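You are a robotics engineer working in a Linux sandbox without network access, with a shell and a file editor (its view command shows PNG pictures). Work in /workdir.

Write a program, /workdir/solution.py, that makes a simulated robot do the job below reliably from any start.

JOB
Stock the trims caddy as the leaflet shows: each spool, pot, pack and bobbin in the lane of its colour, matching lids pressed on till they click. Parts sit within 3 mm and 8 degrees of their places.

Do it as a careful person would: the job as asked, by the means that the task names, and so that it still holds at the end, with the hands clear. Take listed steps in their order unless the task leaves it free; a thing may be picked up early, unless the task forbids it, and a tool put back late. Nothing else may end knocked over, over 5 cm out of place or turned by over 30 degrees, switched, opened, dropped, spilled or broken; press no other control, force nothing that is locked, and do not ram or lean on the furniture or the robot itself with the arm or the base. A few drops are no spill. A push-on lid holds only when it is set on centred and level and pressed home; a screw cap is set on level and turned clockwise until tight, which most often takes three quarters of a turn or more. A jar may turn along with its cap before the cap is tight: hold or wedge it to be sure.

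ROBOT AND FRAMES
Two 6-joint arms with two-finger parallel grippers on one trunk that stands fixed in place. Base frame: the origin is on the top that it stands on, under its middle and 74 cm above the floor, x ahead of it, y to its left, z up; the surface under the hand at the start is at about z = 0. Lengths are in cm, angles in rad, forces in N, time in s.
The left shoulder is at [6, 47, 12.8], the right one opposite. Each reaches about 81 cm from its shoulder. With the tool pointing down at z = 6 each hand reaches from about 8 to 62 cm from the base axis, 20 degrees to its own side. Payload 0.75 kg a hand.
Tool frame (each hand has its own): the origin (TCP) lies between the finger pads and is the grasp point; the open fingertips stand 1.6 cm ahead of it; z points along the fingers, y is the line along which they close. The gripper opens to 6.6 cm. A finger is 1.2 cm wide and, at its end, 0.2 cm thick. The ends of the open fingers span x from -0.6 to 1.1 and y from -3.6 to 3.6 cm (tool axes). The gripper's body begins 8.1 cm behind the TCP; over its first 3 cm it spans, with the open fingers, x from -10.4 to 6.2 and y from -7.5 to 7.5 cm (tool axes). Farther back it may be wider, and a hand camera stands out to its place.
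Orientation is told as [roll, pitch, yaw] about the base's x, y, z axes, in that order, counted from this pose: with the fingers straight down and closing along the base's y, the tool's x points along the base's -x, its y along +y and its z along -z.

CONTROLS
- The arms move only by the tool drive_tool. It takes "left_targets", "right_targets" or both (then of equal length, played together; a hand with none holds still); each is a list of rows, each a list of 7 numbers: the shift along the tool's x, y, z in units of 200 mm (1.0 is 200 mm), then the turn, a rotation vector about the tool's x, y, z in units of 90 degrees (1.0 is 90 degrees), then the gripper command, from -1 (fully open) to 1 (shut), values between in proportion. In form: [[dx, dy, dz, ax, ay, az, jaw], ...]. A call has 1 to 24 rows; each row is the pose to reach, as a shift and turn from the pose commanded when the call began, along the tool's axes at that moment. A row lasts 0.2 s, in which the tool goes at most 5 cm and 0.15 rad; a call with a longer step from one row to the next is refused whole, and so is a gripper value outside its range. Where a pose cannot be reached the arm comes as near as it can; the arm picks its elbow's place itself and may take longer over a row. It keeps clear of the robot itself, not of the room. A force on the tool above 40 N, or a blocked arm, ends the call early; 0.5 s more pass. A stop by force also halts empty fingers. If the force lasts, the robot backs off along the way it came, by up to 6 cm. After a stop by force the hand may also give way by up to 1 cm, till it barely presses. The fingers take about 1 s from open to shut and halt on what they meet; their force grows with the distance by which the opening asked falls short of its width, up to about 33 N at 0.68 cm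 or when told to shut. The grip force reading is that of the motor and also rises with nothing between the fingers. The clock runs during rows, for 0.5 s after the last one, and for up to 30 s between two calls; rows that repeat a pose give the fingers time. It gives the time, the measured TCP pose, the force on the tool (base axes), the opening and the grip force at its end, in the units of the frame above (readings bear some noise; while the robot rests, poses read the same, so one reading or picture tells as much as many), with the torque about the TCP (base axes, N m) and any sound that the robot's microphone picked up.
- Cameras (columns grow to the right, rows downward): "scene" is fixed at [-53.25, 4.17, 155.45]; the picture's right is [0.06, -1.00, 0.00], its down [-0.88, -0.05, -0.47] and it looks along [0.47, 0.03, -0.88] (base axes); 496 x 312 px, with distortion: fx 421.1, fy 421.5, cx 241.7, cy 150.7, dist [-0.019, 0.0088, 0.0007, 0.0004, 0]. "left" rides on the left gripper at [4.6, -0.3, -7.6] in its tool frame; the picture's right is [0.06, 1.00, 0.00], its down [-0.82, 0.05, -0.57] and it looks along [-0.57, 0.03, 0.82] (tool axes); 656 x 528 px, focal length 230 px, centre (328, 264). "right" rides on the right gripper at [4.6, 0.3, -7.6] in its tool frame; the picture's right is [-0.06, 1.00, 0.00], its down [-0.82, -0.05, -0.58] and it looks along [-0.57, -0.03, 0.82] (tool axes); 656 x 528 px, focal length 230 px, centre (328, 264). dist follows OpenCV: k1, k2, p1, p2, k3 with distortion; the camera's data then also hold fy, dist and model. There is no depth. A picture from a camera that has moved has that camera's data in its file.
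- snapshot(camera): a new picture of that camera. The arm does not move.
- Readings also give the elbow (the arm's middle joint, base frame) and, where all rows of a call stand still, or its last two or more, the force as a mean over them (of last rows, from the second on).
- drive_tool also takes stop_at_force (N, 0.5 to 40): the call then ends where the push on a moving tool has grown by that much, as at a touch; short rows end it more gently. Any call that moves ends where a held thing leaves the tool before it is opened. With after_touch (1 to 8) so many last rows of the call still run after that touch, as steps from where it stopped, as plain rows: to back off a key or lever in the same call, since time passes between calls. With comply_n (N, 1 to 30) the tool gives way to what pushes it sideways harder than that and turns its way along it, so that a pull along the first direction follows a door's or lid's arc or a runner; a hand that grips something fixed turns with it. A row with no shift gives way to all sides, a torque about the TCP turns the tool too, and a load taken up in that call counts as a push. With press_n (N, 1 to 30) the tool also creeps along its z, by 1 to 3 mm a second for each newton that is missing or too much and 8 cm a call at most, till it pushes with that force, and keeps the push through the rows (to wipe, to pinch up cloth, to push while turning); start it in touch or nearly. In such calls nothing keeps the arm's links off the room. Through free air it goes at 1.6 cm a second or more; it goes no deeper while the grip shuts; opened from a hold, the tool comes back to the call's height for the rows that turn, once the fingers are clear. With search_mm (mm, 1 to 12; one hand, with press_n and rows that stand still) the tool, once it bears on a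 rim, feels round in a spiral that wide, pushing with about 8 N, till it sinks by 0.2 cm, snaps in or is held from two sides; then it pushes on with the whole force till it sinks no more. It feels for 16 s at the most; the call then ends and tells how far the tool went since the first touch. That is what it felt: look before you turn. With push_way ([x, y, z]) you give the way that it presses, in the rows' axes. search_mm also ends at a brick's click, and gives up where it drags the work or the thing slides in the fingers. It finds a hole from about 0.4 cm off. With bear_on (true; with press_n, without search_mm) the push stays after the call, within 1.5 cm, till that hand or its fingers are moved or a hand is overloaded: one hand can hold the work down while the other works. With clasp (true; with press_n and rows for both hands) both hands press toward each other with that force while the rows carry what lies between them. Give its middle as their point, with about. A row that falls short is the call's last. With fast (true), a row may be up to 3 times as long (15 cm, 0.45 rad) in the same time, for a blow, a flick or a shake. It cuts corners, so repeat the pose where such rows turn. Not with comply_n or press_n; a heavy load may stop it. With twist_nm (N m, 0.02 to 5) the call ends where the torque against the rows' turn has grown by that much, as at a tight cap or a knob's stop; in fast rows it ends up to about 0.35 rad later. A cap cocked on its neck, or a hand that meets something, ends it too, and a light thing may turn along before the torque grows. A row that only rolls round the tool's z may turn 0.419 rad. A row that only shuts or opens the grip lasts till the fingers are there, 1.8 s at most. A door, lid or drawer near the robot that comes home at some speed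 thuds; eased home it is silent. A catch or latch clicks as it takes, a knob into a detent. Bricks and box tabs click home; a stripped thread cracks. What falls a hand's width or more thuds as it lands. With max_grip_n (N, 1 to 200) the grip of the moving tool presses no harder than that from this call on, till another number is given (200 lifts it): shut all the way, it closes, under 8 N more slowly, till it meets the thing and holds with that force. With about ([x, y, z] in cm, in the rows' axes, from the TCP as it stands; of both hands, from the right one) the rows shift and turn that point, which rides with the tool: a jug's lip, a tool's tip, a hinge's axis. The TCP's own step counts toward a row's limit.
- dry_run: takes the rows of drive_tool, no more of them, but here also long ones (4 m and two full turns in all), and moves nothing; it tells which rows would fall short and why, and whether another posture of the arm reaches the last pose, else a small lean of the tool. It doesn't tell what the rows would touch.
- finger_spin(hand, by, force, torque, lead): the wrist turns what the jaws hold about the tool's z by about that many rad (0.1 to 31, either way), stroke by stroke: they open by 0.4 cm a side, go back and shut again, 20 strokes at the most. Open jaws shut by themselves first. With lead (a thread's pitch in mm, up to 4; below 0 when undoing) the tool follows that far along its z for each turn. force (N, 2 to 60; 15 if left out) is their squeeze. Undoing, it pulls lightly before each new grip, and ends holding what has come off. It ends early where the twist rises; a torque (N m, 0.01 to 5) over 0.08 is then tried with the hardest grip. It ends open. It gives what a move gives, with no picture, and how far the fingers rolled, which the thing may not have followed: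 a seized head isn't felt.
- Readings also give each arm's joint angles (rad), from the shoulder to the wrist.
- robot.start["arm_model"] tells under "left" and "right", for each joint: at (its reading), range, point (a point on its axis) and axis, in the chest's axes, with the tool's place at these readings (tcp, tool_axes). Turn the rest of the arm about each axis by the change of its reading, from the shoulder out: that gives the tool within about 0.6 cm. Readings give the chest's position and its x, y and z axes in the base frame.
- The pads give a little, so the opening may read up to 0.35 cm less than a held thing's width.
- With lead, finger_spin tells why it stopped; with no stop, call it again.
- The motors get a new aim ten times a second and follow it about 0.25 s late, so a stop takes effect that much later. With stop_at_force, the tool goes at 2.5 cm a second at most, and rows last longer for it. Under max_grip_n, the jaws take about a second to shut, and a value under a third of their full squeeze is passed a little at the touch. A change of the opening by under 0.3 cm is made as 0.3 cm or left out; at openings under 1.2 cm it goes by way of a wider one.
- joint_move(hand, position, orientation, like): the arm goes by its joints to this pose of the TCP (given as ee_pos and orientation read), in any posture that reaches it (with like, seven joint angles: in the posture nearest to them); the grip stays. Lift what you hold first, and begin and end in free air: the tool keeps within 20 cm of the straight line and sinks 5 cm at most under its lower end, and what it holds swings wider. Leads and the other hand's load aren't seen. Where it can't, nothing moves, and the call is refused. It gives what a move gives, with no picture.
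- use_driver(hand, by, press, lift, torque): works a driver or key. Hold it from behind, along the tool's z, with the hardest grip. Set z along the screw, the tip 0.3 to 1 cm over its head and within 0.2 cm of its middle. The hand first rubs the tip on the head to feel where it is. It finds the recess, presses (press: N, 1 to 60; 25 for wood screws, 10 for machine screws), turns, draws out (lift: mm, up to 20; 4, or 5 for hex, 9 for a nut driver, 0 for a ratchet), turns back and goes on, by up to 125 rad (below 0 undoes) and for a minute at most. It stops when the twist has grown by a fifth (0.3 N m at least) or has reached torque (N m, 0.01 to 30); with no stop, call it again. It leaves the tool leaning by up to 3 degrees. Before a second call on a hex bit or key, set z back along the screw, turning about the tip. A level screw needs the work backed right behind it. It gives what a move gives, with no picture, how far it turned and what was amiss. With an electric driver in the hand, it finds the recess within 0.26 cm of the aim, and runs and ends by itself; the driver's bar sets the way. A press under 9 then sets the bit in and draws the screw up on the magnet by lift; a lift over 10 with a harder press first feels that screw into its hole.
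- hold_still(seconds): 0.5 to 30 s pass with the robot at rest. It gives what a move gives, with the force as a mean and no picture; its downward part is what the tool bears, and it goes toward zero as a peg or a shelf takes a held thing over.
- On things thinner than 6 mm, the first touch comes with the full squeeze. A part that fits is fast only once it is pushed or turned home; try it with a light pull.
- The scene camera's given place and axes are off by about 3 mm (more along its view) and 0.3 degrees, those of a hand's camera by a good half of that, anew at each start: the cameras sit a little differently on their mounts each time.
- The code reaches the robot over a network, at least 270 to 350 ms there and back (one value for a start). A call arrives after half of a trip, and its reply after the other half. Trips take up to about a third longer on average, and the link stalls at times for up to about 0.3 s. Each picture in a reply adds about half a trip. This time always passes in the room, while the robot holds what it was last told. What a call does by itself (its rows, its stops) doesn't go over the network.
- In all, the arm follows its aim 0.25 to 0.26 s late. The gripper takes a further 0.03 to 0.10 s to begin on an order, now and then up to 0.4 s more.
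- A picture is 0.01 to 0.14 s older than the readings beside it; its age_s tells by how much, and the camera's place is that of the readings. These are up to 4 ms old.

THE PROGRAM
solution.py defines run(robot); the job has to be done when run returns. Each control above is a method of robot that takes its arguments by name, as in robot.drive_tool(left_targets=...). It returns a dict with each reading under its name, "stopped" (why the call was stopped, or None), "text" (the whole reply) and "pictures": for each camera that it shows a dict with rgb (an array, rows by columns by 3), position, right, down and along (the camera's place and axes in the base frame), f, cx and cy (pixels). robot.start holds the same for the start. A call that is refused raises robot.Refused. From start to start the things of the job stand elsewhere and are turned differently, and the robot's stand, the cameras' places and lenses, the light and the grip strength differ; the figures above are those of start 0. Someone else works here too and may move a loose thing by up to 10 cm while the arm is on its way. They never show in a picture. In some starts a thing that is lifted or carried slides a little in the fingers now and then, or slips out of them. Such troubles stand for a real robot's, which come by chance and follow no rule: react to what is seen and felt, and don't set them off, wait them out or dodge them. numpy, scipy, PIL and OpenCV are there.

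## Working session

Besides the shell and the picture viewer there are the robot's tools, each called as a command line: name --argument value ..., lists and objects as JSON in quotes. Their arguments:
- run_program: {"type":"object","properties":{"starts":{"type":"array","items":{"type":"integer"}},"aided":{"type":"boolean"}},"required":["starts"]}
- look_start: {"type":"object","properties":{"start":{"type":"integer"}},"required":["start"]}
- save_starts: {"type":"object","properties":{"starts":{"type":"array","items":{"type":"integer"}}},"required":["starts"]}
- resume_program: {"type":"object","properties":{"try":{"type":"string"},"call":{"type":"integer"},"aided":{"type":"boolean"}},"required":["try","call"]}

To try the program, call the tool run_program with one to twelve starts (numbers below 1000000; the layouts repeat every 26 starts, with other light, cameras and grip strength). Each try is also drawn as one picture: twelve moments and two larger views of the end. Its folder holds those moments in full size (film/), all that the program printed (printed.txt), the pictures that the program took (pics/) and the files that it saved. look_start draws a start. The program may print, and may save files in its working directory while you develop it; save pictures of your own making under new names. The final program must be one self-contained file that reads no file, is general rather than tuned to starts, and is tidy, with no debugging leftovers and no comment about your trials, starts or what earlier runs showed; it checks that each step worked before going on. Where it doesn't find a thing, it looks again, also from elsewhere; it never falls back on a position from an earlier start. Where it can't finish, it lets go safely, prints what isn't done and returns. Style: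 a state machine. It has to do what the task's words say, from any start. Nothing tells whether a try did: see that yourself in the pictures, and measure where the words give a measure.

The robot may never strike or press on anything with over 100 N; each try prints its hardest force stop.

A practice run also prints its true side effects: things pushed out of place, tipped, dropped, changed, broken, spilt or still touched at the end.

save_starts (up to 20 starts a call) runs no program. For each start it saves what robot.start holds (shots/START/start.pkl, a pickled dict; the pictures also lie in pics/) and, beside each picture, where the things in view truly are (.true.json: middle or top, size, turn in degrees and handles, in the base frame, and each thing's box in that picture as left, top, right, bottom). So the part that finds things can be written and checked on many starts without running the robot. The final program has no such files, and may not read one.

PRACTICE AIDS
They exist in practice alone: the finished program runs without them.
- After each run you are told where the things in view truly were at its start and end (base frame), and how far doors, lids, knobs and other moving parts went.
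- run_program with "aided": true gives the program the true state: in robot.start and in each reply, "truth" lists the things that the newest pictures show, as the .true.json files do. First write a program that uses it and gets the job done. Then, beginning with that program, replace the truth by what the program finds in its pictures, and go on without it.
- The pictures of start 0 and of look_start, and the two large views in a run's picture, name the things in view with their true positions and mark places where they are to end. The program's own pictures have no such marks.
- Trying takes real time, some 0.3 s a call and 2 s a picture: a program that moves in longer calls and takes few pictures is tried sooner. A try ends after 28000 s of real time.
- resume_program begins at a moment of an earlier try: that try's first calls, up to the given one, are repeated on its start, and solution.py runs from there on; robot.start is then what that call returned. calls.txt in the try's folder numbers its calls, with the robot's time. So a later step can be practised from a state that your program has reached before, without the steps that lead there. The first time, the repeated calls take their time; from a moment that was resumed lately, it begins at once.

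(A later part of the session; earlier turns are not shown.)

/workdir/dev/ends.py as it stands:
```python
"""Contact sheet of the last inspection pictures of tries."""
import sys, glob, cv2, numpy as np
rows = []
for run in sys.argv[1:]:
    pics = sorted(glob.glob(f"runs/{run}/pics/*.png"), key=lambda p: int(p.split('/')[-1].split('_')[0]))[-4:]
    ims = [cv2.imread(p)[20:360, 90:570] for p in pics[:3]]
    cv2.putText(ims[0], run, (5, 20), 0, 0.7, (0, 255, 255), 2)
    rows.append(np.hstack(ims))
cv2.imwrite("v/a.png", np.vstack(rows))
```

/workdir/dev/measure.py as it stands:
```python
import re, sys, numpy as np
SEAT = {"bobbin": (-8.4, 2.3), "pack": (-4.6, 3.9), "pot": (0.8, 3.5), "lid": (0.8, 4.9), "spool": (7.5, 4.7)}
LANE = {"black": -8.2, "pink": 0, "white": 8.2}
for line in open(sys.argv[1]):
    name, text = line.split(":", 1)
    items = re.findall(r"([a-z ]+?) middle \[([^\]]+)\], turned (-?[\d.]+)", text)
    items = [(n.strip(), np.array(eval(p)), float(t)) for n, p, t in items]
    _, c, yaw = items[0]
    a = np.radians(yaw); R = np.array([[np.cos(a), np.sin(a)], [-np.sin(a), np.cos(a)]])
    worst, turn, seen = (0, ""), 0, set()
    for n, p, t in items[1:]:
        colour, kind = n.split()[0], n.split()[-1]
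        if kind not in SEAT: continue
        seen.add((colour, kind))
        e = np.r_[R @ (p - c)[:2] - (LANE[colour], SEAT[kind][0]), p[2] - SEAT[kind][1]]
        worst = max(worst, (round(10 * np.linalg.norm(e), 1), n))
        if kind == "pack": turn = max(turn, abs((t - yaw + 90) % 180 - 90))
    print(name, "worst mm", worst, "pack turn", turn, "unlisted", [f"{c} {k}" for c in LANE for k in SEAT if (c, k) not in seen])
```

```bash
cd /workdir && cmp solution.py bak/solution_final_v9.py && echo "solution.py is the tried v9" && cat > v/end031.txt <<'EOF'
118: trims caddy middle [33.6, -0.6, 2.9], turned -92.0 degrees; black trims spool middle [41.3, 7.3, 4.7], turned 62.0 degrees; black hook tape pack middle [29.3, 7.8, 3.9], turned -92.0 degrees; black plastic bobbin middle [25.4, 7.9, 2.3], turned -55.0 degrees; pink trims spool middle [41.1, -0.8, 4.7], turned -109.0 degrees; pink ring pot middle [34.5, -0.6, 3.5], turned 30.0 degrees; pink hook tape pack middle [29.0, -0.5, 3.9], turned 88.0 degrees; pink plastic bobbin middle [25.3, -0.3, 2.3], turned -96.0 degrees; white trims spool middle [40.9, -9.1, 4.7], turned 148.0 degrees; white ring pot middle [34.2, -8.8, 3.5], turned 17.0 degrees; white hook tape pack middle [28.8, -8.7, 3.9], turned 88.0 degrees; white plastic bobbin middle [25.0, -8.5, 2.3], turned 80.0 degrees; black pot lid middle [34.7, 7.6, 4.9], turned -144.0 degrees; pink pot lid middle [34.5, -0.6, 4.9], turned 65.0 degrees; white pot lid middle [34.2, -8.8, 4.9], turned 175.0 degrees
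119: trims caddy middle [31.8, -0.3, 2.9], turned -87.0 degrees; black trims spool middle [38.9, 8.2, 4.7], turned 30.0 degrees; black ring pot middle [32.2, 7.8, 3.5], turned 178.0 degrees; black hook tape pack middle [26.8, 7.6, 3.9], turned -86.0 degrees; black plastic bobbin middle [23.0, 7.3, 2.3], turned -92.0 degrees; pink trims spool middle [39.2, 0.1, 4.7], turned 174.0 degrees; pink ring pot middle [32.5, -0.3, 3.5], turned 115.0 degrees; pink hook tape pack middle [27.2, -0.7, 3.9], turned -87.0 degrees; pink plastic bobbin middle [23.4, -0.8, 2.3], turned -139.0 degrees; white trims spool middle [39.7, -8.1, 4.7], turned 157.0 degrees; white ring pot middle [33.1, -8.5, 3.5], turned -118.0 degrees; white hook tape pack middle [27.6, -8.8, 3.9], turned -86.0 degrees; white plastic bobbin middle [23.9, -9.0, 2.3], turned -118.0 degrees; black pot lid middle [32.2, 7.8, 4.9], turned -151.0 degrees; pink pot lid middle [32.5, -0.3, 4.9], turned -57.0 degrees; white pot lid middle [33.1, -8.5, 4.9], turned 171.0 degrees
120: trims caddy middle [24.3, -0.3, 2.9], turned 1.0 degrees; black trims spool middle [16.0, 7.1, 4.7], turned -56.0 degrees; black ring pot middle [16.1, 0.4, 3.5], turned 84.0 degrees; black hook tape pack middle [16.2, -5.0, 3.9], turned -179.0 degrees; black plastic bobbin middle [16.2, -8.8, 2.3], turned 143.0 degrees; pink trims spool middle [24.2, 7.1, 4.7], turned -133.0 degrees; pink ring pot middle [24.3, 0.6, 3.5], turned -99.0 degrees; pink hook tape pack middle [24.3, -4.9, 3.9], turned -180.0 degrees; pink plastic bobbin middle [24.5, -8.7, 2.3], turned 59.0 degrees; white trims spool middle [32.5, 7.2, 4.7], turned 26.0 degrees; white ring pot middle [32.6, 0.6, 3.5], turned 160.0 degrees; white hook tape pack middle [32.6, -4.8, 3.9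], turned 1.0 degrees; white plastic bobbin middle [32.6, -8.6, 2.3], turned -143.0 degrees; black pot lid middle [16.1, 0.4, 4.9], turned -128.0 degrees; pink pot lid middle [24.3, 0.6, 4.9], turned -145.0 degrees; white pot lid middle [32.6, 0.6, 4.9], turned 0.0 degrees
121: trims caddy middle [29.2, 1.7, 2.9], turned 149.0 degrees; black trims spool middle [32.3, -8.9, 4.7], turned 59.0 degrees; black ring pot middle [35.9, -3.1, 3.5], turned -122.0 degrees; black hook tape pack middle [38.6, 1.5, 3.9], turned 149.0 degrees; black plastic bobbin middle [40.6, 4.7, 2.3], turned 61.0 degrees; pink trims spool middle [25.3, -4.7, 4.7], turned 162.0 degrees; pink ring pot middle [28.8, 1.1, 3.5], turned 121.0 degrees; pink hook tape pack middle [31.6, 5.8, 3.9], turned -31.0 degrees; pink plastic bobbin middle [33.5, 9.0, 2.3], turned 130.0 degrees; white trims spool middle [18.4, -0.5, 4.7], turned 134.0 degrees; white ring pot middle [21.8, 5.2, 3.5], turned -160.0 degrees; white hook tape pack middle [24.6, 10.0, 3.9], turned -31.0 degrees; white plastic bobbin middle [26.5, 13.2, 2.3], turned 83.0 degrees; black pot lid middle [35.9, -3.1, 4.9], turned -113.0 degrees; pink pot lid middle [28.8, 1.1, 4.9], turned 100.0 degrees; white pot lid middle [21.8, 5.2, 4.9], turned -79.0 degrees
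123: trims caddy middle [24.7, -1.2, 2.9], turned -1.0 degrees; black trims spool middle [16.7, 6.5, 4.7], turned 66.0 degrees; black hook tape pack middle [16.5, -5.6, 3.9], turned -1.0 degrees; pink trims spool middle [24.8, 6.3, 4.7], turned -63.0 degrees; pink ring pot middle [24.8, -0.4, 3.5], turned 131.0 degrees; pink hook tape pack middle [24.7, -5.7, 3.9], turned 179.0 degrees; pink plastic bobbin middle [24.6, -9.6, 2.3], turned 148.0 degrees; white trims spool middle [33.1, 6.1, 4.7], turned -100.0 degrees; white ring pot middle [33.0, -0.5, 3.5], turned -176.0 degrees; white hook tape pack middle [32.8, -5.9, 3.9], turned 179.0 degrees; white plastic bobbin middle [32.8, -9.7, 2.3], turned 155.0 degrees; black pot lid middle [16.5, -0.2, 4.9], turned -72.0 degrees; pink pot lid middle [24.8, -0.4, 4.9], turned -79.0 degrees; white pot lid middle [33.0, -0.5, 4.9], turned 165.0 degrees
125: trims caddy middle [27.6, 0.7, 2.9], turned 3.0 degrees; black trims spool middle [19.0, 7.6, 4.7], turned -46.0 degrees; black ring pot middle [19.4, 0.9, 3.5], turned -95.0 degrees; black hook tape pack middle [19.7, -4.4, 3.9], turned -177.0 degrees; pink trims spool middle [27.2, 8.1, 4.7], turned 157.0 degrees; pink ring pot middle [27.6, 1.5, 3.5], turned -64.0 degrees; pink hook tape pack middle [27.9, -3.8, 3.9], turned 3.0 degrees; white trims spool middle [35.5, 8.6, 4.7], turned -137.0 degrees; white ring pot middle [35.8, 1.9, 3.5], turned 129.0 degrees; white hook tape pack middle [36.0, -3.4, 3.9], turned -177.0 degrees; white plastic bobbin middle [36.3, -7.2, 2.3], turned -3.0 degrees; black pot lid middle [19.4, 0.9, 4.9], turned -103.0 degrees; pink pot lid middle [27.6, 1.5, 4.9], turned 170.0 degrees; white pot lid middle [35.8, 1.9, 4.9], turned 128.0 degrees
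126: trims caddy middle [26.0, -0.2, 2.9], turned 1.0 degrees; black trims spool middle [17.7, 7.1, 4.7], turned 169.0 degrees; black ring pot middle [17.8, 0.6, 3.5], turned -11.0 degrees; black hook tape pack middle [17.9, -4.9, 3.9], turned 1.0 degrees; black plastic bobbin middle [18.0, -8.7, 2.3], turned 159.0 degrees; pink trims spool middle [25.9, 7.3, 4.7], turned 40.0 degrees; pink ring pot middle [26.1, 0.6, 3.5], turned 123.0 degrees; pink hook tape pack middle [26.0, -4.7, 3.9], turned -179.0 degrees; pink plastic bobbin middle [26.1, -8.6, 2.3], turned 171.0 degrees; white trims spool middle [34.1, 7.5, 4.7], turned 29.0 degrees; white ring pot middle [34.2, 0.8, 3.5], turned -143.0 degrees; white hook tape pack middle [34.3, -4.7, 3.9], turned -179.0 degrees; white plastic bobbin middle [34.4, -8.4, 2.3], turned -132.0 degrees; black pot lid middle [17.8, 0.6, 4.9], turned -16.0 degrees; pink pot lid middle [26.1, 0.6, 4.9], turned 10.0 degrees; white pot lid middle [34.2, 0.8, 4.9], turned -68.0 degrees
127: trims caddy middle [33.2, 0.7, 2.9], turned -173.0 degrees; black trims spool middle [42.2, -5.7, 4.7], turned 27.0 degrees; black ring pot middle [41.4, 0.8, 3.5], turned -85.0 degrees; black hook tape pack middle [40.8, 6.2, 3.9], turned 6.0 degrees; black plastic bobbin middle [40.3, 10.1, 2.3], turned 21.0 degrees; pink trims spool middle [34.1, -6.7, 4.7], turned -170.0 degrees; pink ring pot middle [33.2, -0.1, 3.5], turned 63.0 degrees; pink hook tape pack middle [32.7, 5.3, 3.9], turned -174.0 degrees; pink plastic bobbin middle [32.2, 9.1, 2.3], turned 129.0 degrees; white trims spool middle [25.9, -7.7, 4.7], turned 162.0 degrees; white ring pot middle [25.2, -0.9, 3.5], turned 130.0 degrees; white hook tape pack middle [24.6, 4.4, 3.9], turned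 -174.0 degrees; white plastic bobbin middle [24.1, 8.2, 2.3], turned 83.0 degrees; black pot lid middle [41.4, 0.8, 4.9], turned -56.0 degrees; pink pot lid middle [33.2, -0.1, 4.9], turned 90.0 degrees; white pot lid middle [25.2, -0.9, 4.9], turned -33.0 degrees
128: trims caddy middle [34.3, -9.0, 2.9], turned -82.0 degrees; black trims spool middle [40.6, 0.2, 4.7], turned -73.0 degrees; black ring pot middle [34.0, -0.8, 3.5], turned 104.0 degrees; black hook tape pack middle [28.6, -1.6, 3.9], turned -82.0 degrees; black plastic bobbin middle [24.8, -2.1, 2.3], turned 141.0 degrees; pink trims spool middle [41.8, -7.9, 4.7], turned 144.0 degrees; pink ring pot middle [35.2, -8.9, 3.5], turned -58.0 degrees; pink hook tape pack middle [29.8, -9.7, 3.9], turned 99.0 degrees; pink plastic bobbin middle [26.1, -10.2, 2.3], turned 44.0 degrees; white trims spool middle [43.0, -16.0, 4.7], turned -169.0 degrees; white ring pot middle [36.4, -16.9, 3.5], turned -38.0 degrees; white hook tape pack middle [30.9, -17.9, 3.9], turned 98.0 degrees; white plastic bobbin middle [27.3, -18.3, 2.3], turned -159.0 degrees; black pot lid middle [34.0, -0.8, 4.9], turned 17.0 degrees; pink pot lid middle [35.2, -8.9, 4.9], turned -13.0 degrees; white pot lid middle [36.4, -16.9, 4.9], turned -42.0 degrees
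129: trims caddy middle [23.6, 2.3, 2.9], turned 178.0 degrees; black trims spool middle [31.4, -5.5, 4.7], turned 133.0 degrees; black ring pot middle [31.6, 1.2, 3.5], turned 140.0 degrees; black hook tape pack middle [32.0, 6.6, 3.9], turned -2.0 degrees; black plastic bobbin middle [32.1, 10.4, 2.3], turned -143.0 degrees; pink trims spool middle [23.3, -5.3, 4.7], turned 9.0 degrees; pink ring pot middle [23.5, 1.5, 3.5], turned 121.0 degrees; pink hook tape pack middle [23.8, 6.8, 3.9], turned -3.0 degrees; pink plastic bobbin middle [24.0, 10.7, 2.3], turned -166.0 degrees; white trims spool middle [15.0, -4.9, 4.7], turned -62.0 degrees; white ring pot middle [15.4, 1.9, 3.5], turned -8.0 degrees; white hook tape pack middle [15.5, 7.3, 3.9], turned 178.0 degrees; white plastic bobbin middle [15.7, 11.1, 2.3], turned 35.0 degrees; black pot lid middle [31.6, 1.2, 4.9], turned -22.0 degrees; pink pot lid middle [23.5, 1.5, 4.9], turned -32.0 degrees; white pot lid middle [15.4, 1.9, 4.9], turned 34.0 degrees
130: trims caddy middle [25.2, 10.7, 2.9], turned -3.0 degrees; black trims spool middle [17.3, 18.6, 4.7], turned 43.0 degrees; black ring pot middle [17.0, 11.9, 3.5], turned 139.0 degrees; black hook tape pack middle [16.8, 6.6, 3.9], turned -3.0 degrees; pink trims spool middle [25.5, 18.1, 4.7], turned 148.0 degrees; pink ring pot middle [25.2, 11.4, 3.5], turned -90.0 degrees; pink hook tape pack middle [25.0, 6.2, 3.9], turned -2.0 degrees; white trims spool middle [33.7, 17.7, 4.7], turned 61.0 degrees; white ring pot middle [33.4, 11.2, 3.5], turned 117.0 degrees; white hook tape pack middle [33.0, 5.7, 3.9], turned 177.0 degrees; black pot lid middle [17.0, 11.9, 4.9], turned 107.0 degrees; pink pot lid middle [25.2, 11.4, 4.9], turned 96.0 degrees;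 white pot lid middle [33.4, 11.2, 4.9], turned 105.0 degrees
131: trims caddy middle [27.5, 5.2, 2.9], turned -166.0 degrees; black trims spool middle [37.3, -0.1, 4.7], turned 122.0 degrees; black ring pot middle [35.7, 6.4, 3.5], turned -76.0 degrees; black hook tape pack middle [34.5, 11.7, 3.9], turned -166.0 degrees; black plastic bobbin middle [33.6, 15.3, 2.3], turned -17.0 degrees; pink trims spool middle [29.3, -2.1, 4.7], turned -150.0 degrees; pink ring pot middle [27.7, 4.5, 3.5], turned 97.0 degrees; pink hook tape pack middle [26.5, 9.7, 3.9], turned -166.0 degrees; pink plastic bobbin middle [25.6, 13.4, 2.3], turned 13.0 degrees; white trims spool middle [21.3, -3.9, 4.7], turned -68.0 degrees; white ring pot middle [19.7, 2.5, 3.5], turned 117.0 degrees; white hook tape pack middle [18.6, 7.8, 3.9], turned -166.0 degrees; white plastic bobbin middle [17.6, 11.5, 2.3], turned -129.0 degrees; black pot lid middle [35.7, 6.4, 4.9], turned 52.0 degrees; pink pot lid middle [27.7, 4.5, 4.9], turned 134.0 degrees; white pot lid middle [19.7, 2.5, 4.9], turned -167.0 degrees
EOF
python dev/measure.py v/end031.txt; python dev/ends.py 031_start118 031_start123 031_start125 031_start130; ls runs/031_start120; grep -n -i -E "left the tool|thud" runs/031_start120/calls.txt | head; grep -c -i click runs/03[01]_*/calls.txt | head -30
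```

```text
solution.py is the tried v9
118 worst mm (np.float64(1.1), 'white hook tape pack') pack turn 0 unlisted ['black pot']
119 worst mm (np.float64(1.6), 'pink hook tape pack') pack turn 1.0 unlisted []
120 worst mm (np.float64(1.9), 'white trims spool') pack turn 1.0 unlisted []
121 worst mm (np.float64(1.6), 'pink hook tape pack') pack turn 0 unlisted []
123 worst mm (np.float64(1.3), 'pink hook tape pack') pack turn 0 unlisted ['black bobbin', 'black pot']
125 worst mm (np.float64(1.7), 'black ring pot') pack turn 0 unlisted ['black bobbin', 'pink bobbin']
126 worst mm (np.float64(1.4), 'black ring pot') pack turn 0 unlisted []
127 worst mm (np.float64(2.0), 'white ring pot') pack turn 1.0 unlisted []
128 worst mm (np.float64(2.0), 'white ring pot') pack turn 1.0 unlisted []
129 worst mm (np.float64(1.7), 'black ring pot') pack turn 1.0 unlisted []
130 worst mm (np.float64(1.5), 'white hook tape pack') pack turn 1.0 unlisted ['black bobbin', 'pink bobbin', 'white bobbin']
131 worst mm (np.float64(2.1), 'white hook tape pack') pack turn 0 unlisted []
calls.txt
film
film.png
pics
printed.txt
solution.py
runs/030_start110/calls.txt:0
runs/030_start111/calls.txt:0
runs/030_start112/calls.txt:0
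runs/030_start113/calls.txt:0
runs/030_start114/calls.txt:0
runs/030_start115/calls.txt:0
runs/030_start116/calls.txt:0
runs/030_start117/calls.txt:0
runs/030_start122/calls.txt:0
runs/030_start124/calls.txt:0
runs/030_start133/calls.txt:0
runs/030_start134/calls.txt:0
runs/031_start118/calls.txt:0
runs/031_start119/calls.txt:0
runs/031_start120/calls.txt:0
runs/031_start121/calls.txt:0
runs/031_start123/calls.txt:0
runs/031_start125/calls.txt:0
runs/031_start126/calls.txt:0
runs/031_start127/calls.txt:0
runs/031_start128/calls.txt:0
runs/031_start129/calls.txt:0
runs/031_start130/calls.txt:0
runs/031_start131/calls.txt:0
```

View /workdir/v/a.png

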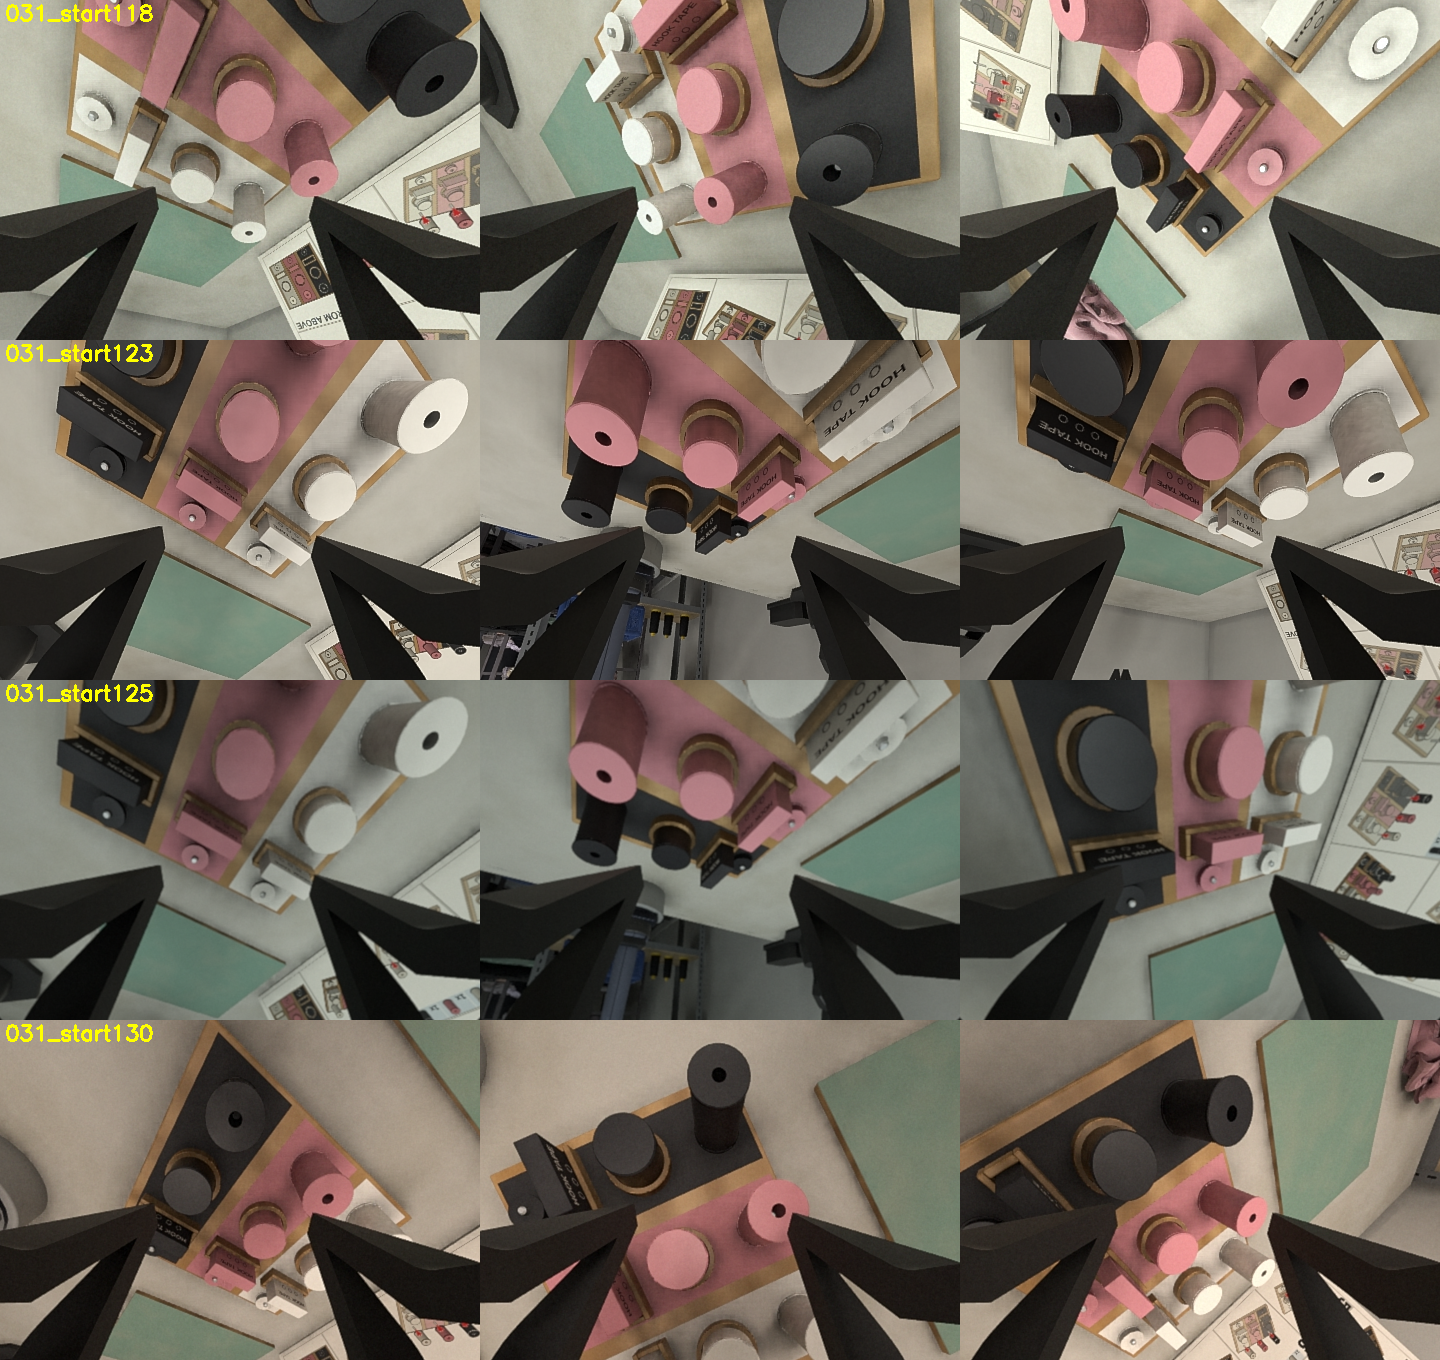

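```bash
cd /workdir && sed -n 1,75p runs/031_start120/calls.txt | cut -c1-150 | tail -50; ls runs/031_start120/pics | head -40 | tr '\n' ' '; echo; echo ---; sed -n 1,30p solution.py; echo ---; grep -n -i -E "truth|open\(|pickle|\.json|imwrite|imread|np\.load|np\.save|debug|TODO|trial|start [0-9]|earlier|sleep|random" solution.py; echo ---; grep -n "print(" solution.py; echo ---; grep -n "#" solution.py | cut -c1-160; python -m pyflakes solution.py 2>&1 | head
```

```text
26 55.6 s snapshot
27 57.9 s drive_tool
28 58.3 s snapshot
29 60.9 s drive_tool
30 61.3 s snapshot
31 63.9 s drive_tool
32 64.2 s snapshot
33 68.0 s drive_tool
34 68.4 s snapshot
35 74.1 s drive_tool
36 74.4 s snapshot
37 80.5 s drive_tool
38 84.2 s drive_tool
39 84.6 s snapshot
40 88.5 s drive_tool
41 88.9 s snapshot
42 92.8 s drive_tool
43 93.1 s snapshot
44 96.5 s drive_tool
45 96.9 s snapshot
46 102.4 s drive_tool
47 102.8 s snapshot
48 107.6 s drive_tool
49 108.1 s snapshot
50 111.3 s drive_tool
51 114.3 s drive_tool
52 117.0 s drive_tool
53 117.4 s snapshot
54 120.5 s drive_tool
55 123.1 s drive_tool
56 125.7 s drive_tool
57 126.0 s snapshot
58 128.4 s drive_tool
59 128.8 s snapshot
60 131.2 s drive_tool
61 131.8 s snapshot
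62 134.4 s drive_tool
63 134.7 s snapshot
64 138.5 s drive_tool
65 138.8 s snapshot
66 144.6 s drive_tool
67 145.0 s snapshot
68 178.6 s drive_tool
69 181.9 s drive_tool
70 182.4 s snapshot
71 184.7 s drive_tool
72 185.1 s snapshot
73 187.3 s drive_tool
74 189.3 s drive_tool
75 190.7 s drive_tool
000_left.json 000_left.png 000_right.json 000_right.png 000_scene.json 000_scene.png 003_right.json 003_right.png 007_left.json 007_left.png 010_right.json 010_right.png 012_right.json 012_right.png 015_right.json 015_right.png 017_right.json 017_right.png 020_right.json 020_right.png 023_right.json 023_right.png 028_right.json 028_right.png 033_right.json 033_right.png 036_right.json 036_right.png 039_right.json 039_right.png 041_right.json 041_right.png 044_right.json 044_right.png 047_right.json 047_right.png 051_left.json 051_left.png 054_left.json 054_left.png 
---
"""Stock the trims caddy in the leaflet's order: bobbins, pots, lids, packs, spools.

Lengths are in cm and angles in rad. A pose is a 4 x 4 matrix; most helpers also take stacks of them.
"""
import copy
from dataclasses import dataclass
from functools import cached_property
from itertools import product

import cv2
import numpy as np
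from scipy.ndimage import (binary_closing, binary_fill_holes, distance_transform_edt, gaussian_filter1d, label,
                           map_coordinates)
from scipy.optimize import least_squares
from scipy.spatial.transform import Rotation

cv2.setNumThreads(1)


# ---------------------------------------------------------------- geometry

UP = np.array([0.0, 0.0, 1.0])
DOWNWARD = np.diag([-1.0, 1.0, -1.0])


def unit(v):
    return v / (np.linalg.norm(v, axis=-1, keepdims=True) + 1e-12)


def turn(axis, angle):
---
408:    """Improve poses by scoring ever narrower random crowds around the best ones. The spread is in the base's axes."""
409:    random = np.random.default_rng(0)
412:        steps = random.standard_normal((crowd, 6)) * spread * 0.1 ** (k / rounds)
1303:    middle, others, random = scene.caddy.pose[:3, 3], scene.known(), np.random.default_rng(0)
1324:    turns = Rotation.random(count, random).as_matrix()
1325:    turns[::2] = random.choice(np.vstack(attitudes(part.kind, 16)), count // 2)
1326:    poses = frame(turns, random.choice(places, count))
1409:    slides = np.random.default_rng(0).standard_normal((36, 4)) * (0.2, 0.2, 0.3, 0.12) + (0, 0, 0.2, 0)
1448:    proud = np.random.default_rng(0).normal((0, 0, 0.3, 0, 0, 0), (0.15, 0.15, 0.2, 0.1, 0.1, 0.06), (12, 6))
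1828:    for earlier, later in zip(on_caddy, on_caddy[1:]):
1829:        change = step_between(earlier.landmark.pose, later.landmark.pose)
1831:            later.landmark = earlier.landmark
---
1866:                print(f"{self.part.name if self.part else state.__name__}: {setback}")
1872:        print("Not done: " + ", ".join(left) if left else "The caddy is stocked.")
2058:        print(f"{part.name}: in place")
2115:                print(f"{part.name}: no longer in its place")
---
20:# ---------------------------------------------------------------- geometry
121:# ---------------------------------------------------------------- arm kinematics
172:# ---------------------------------------------------------------- pictures and edge fitting
177:# Points on a finger are given as x, distance outside the pad, z. The outline is what the hand camera sees.
421:# ---------------------------------------------------------------- the caddy and the boards
614:# ---------------------------------------------------------------- the shapes of things
753:# ---------------------------------------------------------------- driving an arm
756:# Half the play that friction leaves between each joint and its command.
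758:# How hard each joint pulls toward its command, in N cm per rad.
760:# The hand behind the fingers, as opposite corners of boxes in the tool frame: rail, bracket, camera and motor.
927:# ---------------------------------------------------------------- what is known of the table
930:# For each kind: its place along the lane, its middle's height over the caddy and how deep its foot goes in.
1072:# ---------------------------------------------------------------- finding the parts
1075:# The share of a part's edges that has to show for a fit to be believed, on the table and on its seat.
1456:# ---------------------------------------------------------------- planning grasps and paths
1459:# A finger's sections: z, least and greatest x, least and greatest distance outside the pad.
1737:# ---------------------------------------------------------------- surveying the table
1739:# Views are listed for the left arm as x, y, z, yaw and lean, and mirrored for the right one.
1841:# ---------------------------------------------------------------- the job
1874:    # ------------------------------------------------------------ states
2143:    # ------------------------------------------------------------ steps that several states share
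python3.13: No module named pyflakes
```

run_program --starts '[132,135]'

```text
start 132: the program ran to its end; ended at 920 s after 493 calls; force stops 0; side effects: none; picture: runs/032_start132/film.png
truly, at the start (base frame, cm): trims caddy middle [27.4, 1.6, 2.9], turned -80.0 degrees; black trims spool middle [43.2, 32.5, 3.7], turned -158.0 degrees; black ring pot middle [47.7, -34.2, 2.5], turned -56.0 degrees; black hook tape pack middle [37.3, 35.8, 2.9], turned -72.0 degrees; pink trims spool middle [38.7, 19.7, 3.7], turned -78.0 degrees; pink ring pot middle [44.0, -20.8, 2.5], turned 90.0 degrees; pink hook tape pack middle [24.3, 26.6, 2.9], turned 67.0 degrees; pink plastic bobbin middle [27.3, -17.7, 1.3], turned -133.0 degrees; white trims spool middle [47.8, 22.7, 3.7], turned 35.0 degrees; white ring pot middle [29.7, -23.1, 2.5], turned 9.0 degrees; white hook tape pack middle [27.6, 37.8, 2.9], turned -121.0 degrees; black pot lid middle [35.5, -28.0, 1.3], turned 90.0 degrees; pink pot lid middle [32.0, -35.2, 1.3], turned -162.0 degrees; white pot lid middle [38.1, -17.5, 1.3], turned -79.0 degrees; pot board middle [35.5, -28.0, 0.4], turned -90.0 degrees; spool board middle [35.5, 29.5, 0.4], turned -90.0 degrees
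truly, at the end (base frame, cm): trims caddy middle [27.4, 1.7, 2.9], turned -80.0 degrees; black trims spool middle [33.4, 11.0, 4.7], turned 167.0 degrees; black hook tape pack middle [21.4, 8.9, 3.9], turned -80.0 degrees; pink trims spool middle [34.8, 3.0, 4.7], turned -93.0 degrees; pink ring pot middle [28.2, 1.9, 3.5], turned 118.0 degrees; pink hook tape pack middle [22.9, 0.8, 3.9], turned 100.0 degrees; pink plastic bobbin middle [19.1, 0.2, 2.3], turned 179.0 degrees; white trims spool middle [36.2, -5.1, 4.7], turned 4.0 degrees; white ring pot middle [29.6, -6.2, 3.5], turned 30.0 degrees; white hook tape pack middle [24.2, -7.2, 3.9], turned 100.0 degrees; white plastic bobbin middle [20.5, -7.9, 2.3], turned -9.0 degrees; black pot lid middle [26.7, 9.8, 4.9], turned 90.0 degrees; pink pot lid middle [28.2, 1.9, 4.9], turned -126.0 degrees; white pot lid middle [29.6, -6.2, 4.9], turned -53.0 degrees; pink sleep shorts middle [33.9, 56.0, 3.2], its own corners (two of the hem, then the upper outer ends) [[37.9, 60.8, 0.1], [26.9, 58.9, 0.1], [25.2, 61.1, 2.5], [38.2, 65.1, 0.5]], the middle of its top edge [25.4, 56.8, 4.5], 19% lying open; spool board middle [35.5, 29.5, 0.4], turned -90.0 degrees
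black bobbin: in place
pink bobbin: in place
white bobbin: in place
black pot: in place
pink pot: in place
white pot: in place
black lid: in place
pink lid: in place
white lid: in place
black pack: in place
pink pack: in place
white pack: in place
black spool: in place
pink spool: in place
white spool: in place
The caddy is stocked.

start 135: the program ran to its end; ended at 1046 s after 531 calls; force stops 0; side effects: none; picture: runs/032_start135/film.png
truly, at the start (base frame, cm): trims caddy middle [32.0, -0.5, 2.9], turned -90.0 degrees; black trims spool middle [23.7, 16.9, 2.9], turned 171.0 degrees; black ring pot middle [48.1, -40.4, 2.1], turned 46.0 degrees; black hook tape pack middle [31.1, 16.8, 2.6], turned 127.0 degrees; black plastic bobbin middle [24.5, -37.5, 1.3], turned 178.0 degrees; pink trims spool middle [35.9, 27.1, 3.7], turned -102.0 degrees; pink ring pot middle [41.6, -20.2, 2.5], turned 169.0 degrees; pink hook tape pack middle [24.1, 41.0, 2.9], turned -19.0 degrees; pink plastic bobbin middle [26.5, -16.6, 1.2], turned 27.0 degrees; white trims spool middle [48.2, 35.5, 3.7], turned 171.0 degrees; white ring pot middle [42.2, -28.4, 2.5], turned 175.0 degrees; white hook tape pack middle [23.6, 30.2, 2.9], turned 106.0 degrees; white plastic bobbin middle [11.4, -28.6, 0.5], turned -13.0 degrees; black pot lid middle [32.8, -27.3, 1.3], turned 7.0 degrees; pink pot lid middle [35.9, -36.9, 1.3], turned -169.0 degrees; white pot lid middle [32.6, -18.4, 1.3], turned -138.0 degrees
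truly, at the end (base frame, cm): trims caddy middle [32.0, -0.5, 2.9], turned -90.0 degrees; black trims spool middle [39.5, 7.7, 4.7], turned -170.0 degrees; black ring pot middle [32.9, 7.7, 3.5], turned 143.0 degrees; black hook tape pack middle [27.4, 7.8, 3.9], turned -90.0 degrees; black plastic bobbin middle [23.6, 7.8, 2.3], turned -6.0 degrees; pink trims spool middle [39.5, -0.5, 4.7], turned -131.0 degrees; pink ring pot middle [32.8, -0.5, 3.5], turned -167.0 degrees; pink hook tape pack middle [27.4, -0.4, 3.9], turned -90.0 degrees; pink plastic bobbin middle [23.6, -0.5, 2.3], turned 114.0 degrees; white trims spool middle [39.5, -8.7, 4.7], turned 144.0 degrees; white ring pot middle [32.9, -8.7, 3.5], turned -154.0 degrees; white hook tape pack middle [27.4, -8.8, 3.9], turned -90.0 degrees; white plastic bobbin middle [23.6, -8.7, 2.3], turned -69.0 degrees; black pot lid middle [32.9, 7.7, 4.9], turned 12.0 degrees; pink pot lid middle [32.8, -0.5, 4.9], turned -134.0 degrees; white pot lid middle [32.9, -8.7, 4.9], turned -122.0 degrees
black bobbin: in place
pink bobbin: in place
white bobbin: in place
black pot: in place
pink pot: in place
white pot: in place
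black lid: in place
pink lid: in place
white lid: in place
black pack: in place
pink pack: in place
white pack: in place
black spool: in place
pink spool: in place
white spool: in place
The caddy is stocked.
```

```bash
cd /workdir && cat > v/end032.txt <<'EOF'
132: trims caddy middle [27.4, 1.7, 2.9], turned -80.0 degrees; black trims spool middle [33.4, 11.0, 4.7], turned 167.0 degrees; black hook tape pack middle [21.4, 8.9, 3.9], turned -80.0 degrees; pink trims spool middle [34.8, 3.0, 4.7], turned -93.0 degrees; pink ring pot middle [28.2, 1.9, 3.5], turned 118.0 degrees; pink hook tape pack middle [22.9, 0.8, 3.9], turned 100.0 degrees; pink plastic bobbin middle [19.1, 0.2, 2.3], turned 179.0 degrees; white trims spool middle [36.2, -5.1, 4.7], turned 4.0 degrees; white ring pot middle [29.6, -6.2, 3.5], turned 30.0 degrees; white hook tape pack middle [24.2, -7.2, 3.9], turned 100.0 degrees; white plastic bobbin middle [20.5, -7.9, 2.3], turned -9.0 degrees; black pot lid middle [26.7, 9.8, 4.9], turned 90.0 degrees; pink pot lid middle [28.2, 1.9, 4.9], turned -126.0 degrees; white pot lid middle [29.6, -6.2, 4.9], turned -53.0 degrees
135: trims caddy middle [32.0, -0.5, 2.9], turned -90.0 degrees; black trims spool middle [39.5, 7.7, 4.7], turned -170.0 degrees; black ring pot middle [32.9, 7.7, 3.5], turned 143.0 degrees; black hook tape pack middle [27.4, 7.8, 3.9], turned -90.0 degrees; black plastic bobbin middle [23.6, 7.8, 2.3], turned -6.0 degrees; pink trims spool middle [39.5, -0.5, 4.7], turned -131.0 degrees; pink ring pot middle [32.8, -0.5, 3.5], turned -167.0 degrees; pink hook tape pack middle [27.4, -0.4, 3.9], turned -90.0 degrees; pink plastic bobbin middle [23.6, -0.5, 2.3], turned 114.0 degrees; white trims spool middle [39.5, -8.7, 4.7],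 turned 144.0 degrees; white ring pot middle [32.9, -8.7, 3.5], turned -154.0 degrees; white hook tape pack middle [27.4, -8.8, 3.9], turned -90.0 degrees; white plastic bobbin middle [23.6, -8.7, 2.3], turned -69.0 degrees; black pot lid middle [32.9, 7.7, 4.9], turned 12.0 degrees; pink pot lid middle [32.8, -0.5, 4.9], turned -134.0 degrees; white pot lid middle [32.9, -8.7, 4.9], turned -122.0 degrees
EOF
python dev/measure.py v/end032.txt; cmp solution.py runs/032_start135/solution.py && echo same; cat runs/03[012]_*/printed.txt | grep -v -E "in place$|is stocked" | sort | uniq -c; grep -l "not where it was" runs/03[012]_*/printed.txt | wc -l
python - <<'EOF'
import glob,cv2,numpy as np
def pics(run): return sorted(glob.glob(f"runs/{run}/pics/*.png"), key=lambda p:int(p.split('/')[-1].split('_')[0]))
def tile(p):
    im=cv2.resize(cv2.imread(p)[20:420,70:590],(364,280)); cv2.putText(im,p.split('/')[1][4:]+' '+p.split('/')[-1],(4,16),0,0.5,(0,255,255),1); return im
a=[p for p in pics('031_start120') if 'scene' not in p]
i=[k for k,p in enumerate(a) if int(p.split('/')[-1].split('_')[0])>=100][0]
sel=a[i:i+12]+pics('032_start132')[-4:]
cv2.imwrite('v/a.png',np.vstack([np.hstack([tile(p) for p in sel[r*4:r*4+4]]) for r in range(4)]))
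EOF
```

```text
132 worst mm (np.float64(1.3), 'black pot lid') pack turn 0 unlisted ['black bobbin', 'black pot']
135 worst mm (np.float64(1.0), 'white ring pot') pack turn 0 unlisted []
same
      1 black bobbin: it is not where it was
      1 black bobbin: stopped in row 6 (right hand): the held thing left the tool
      2 black spool: it is not where it was
      2 pink bobbin: it is not where it was
      2 white bobbin: it is not where it was
6
```

View /workdir/v/a.png

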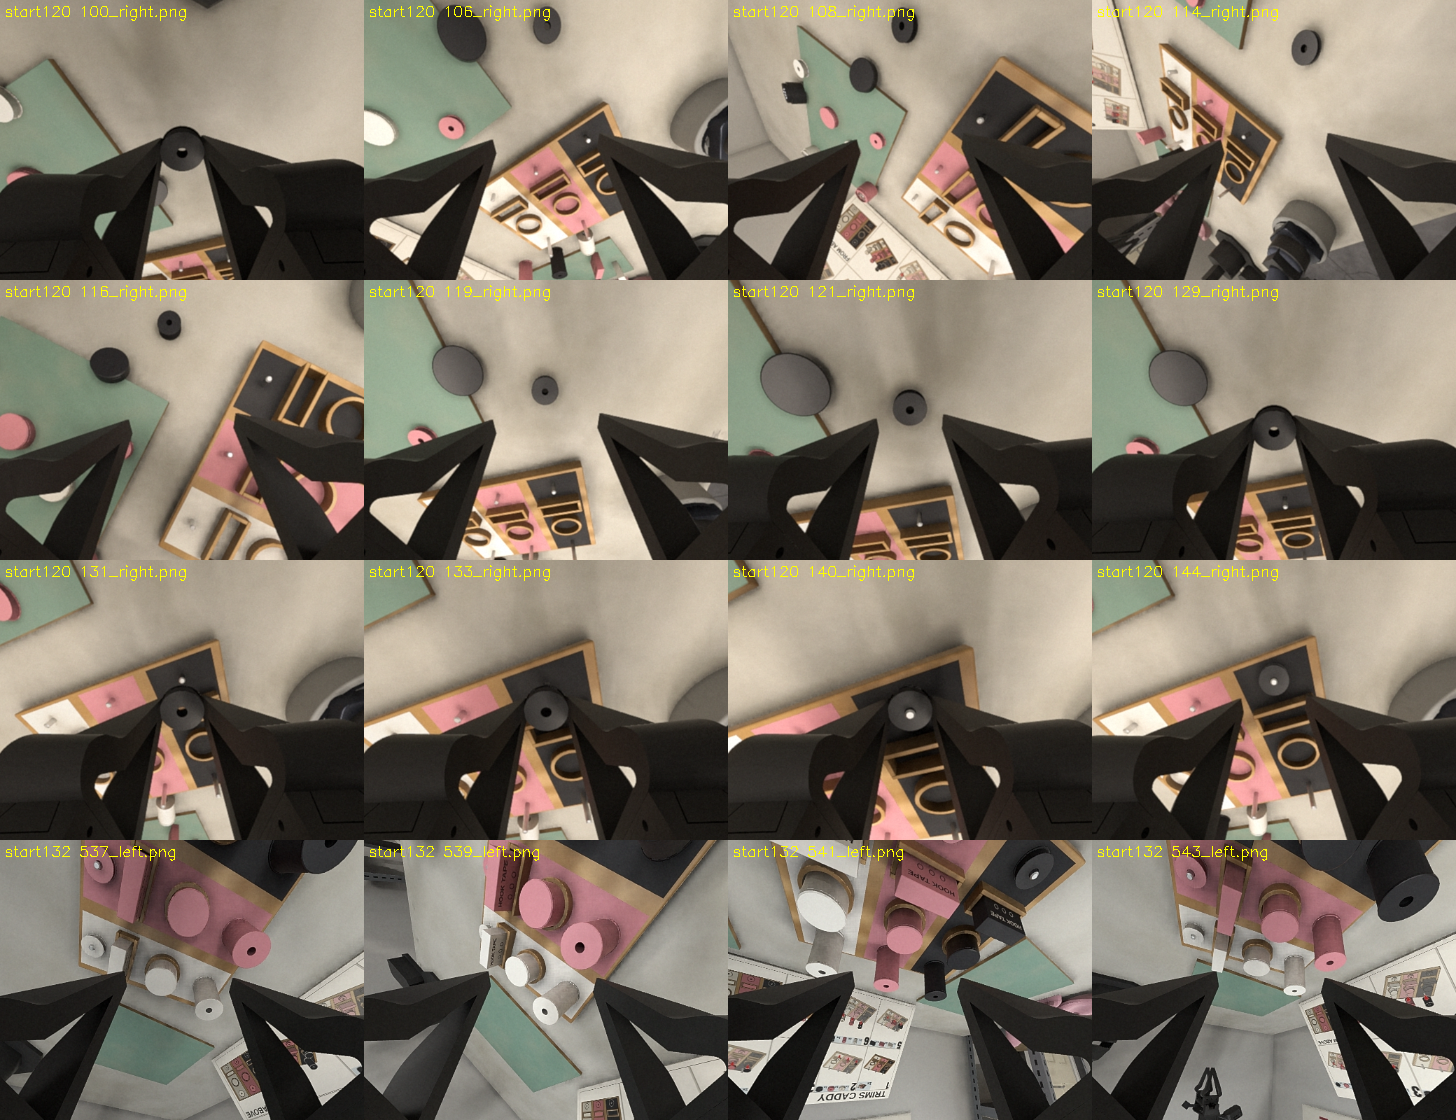

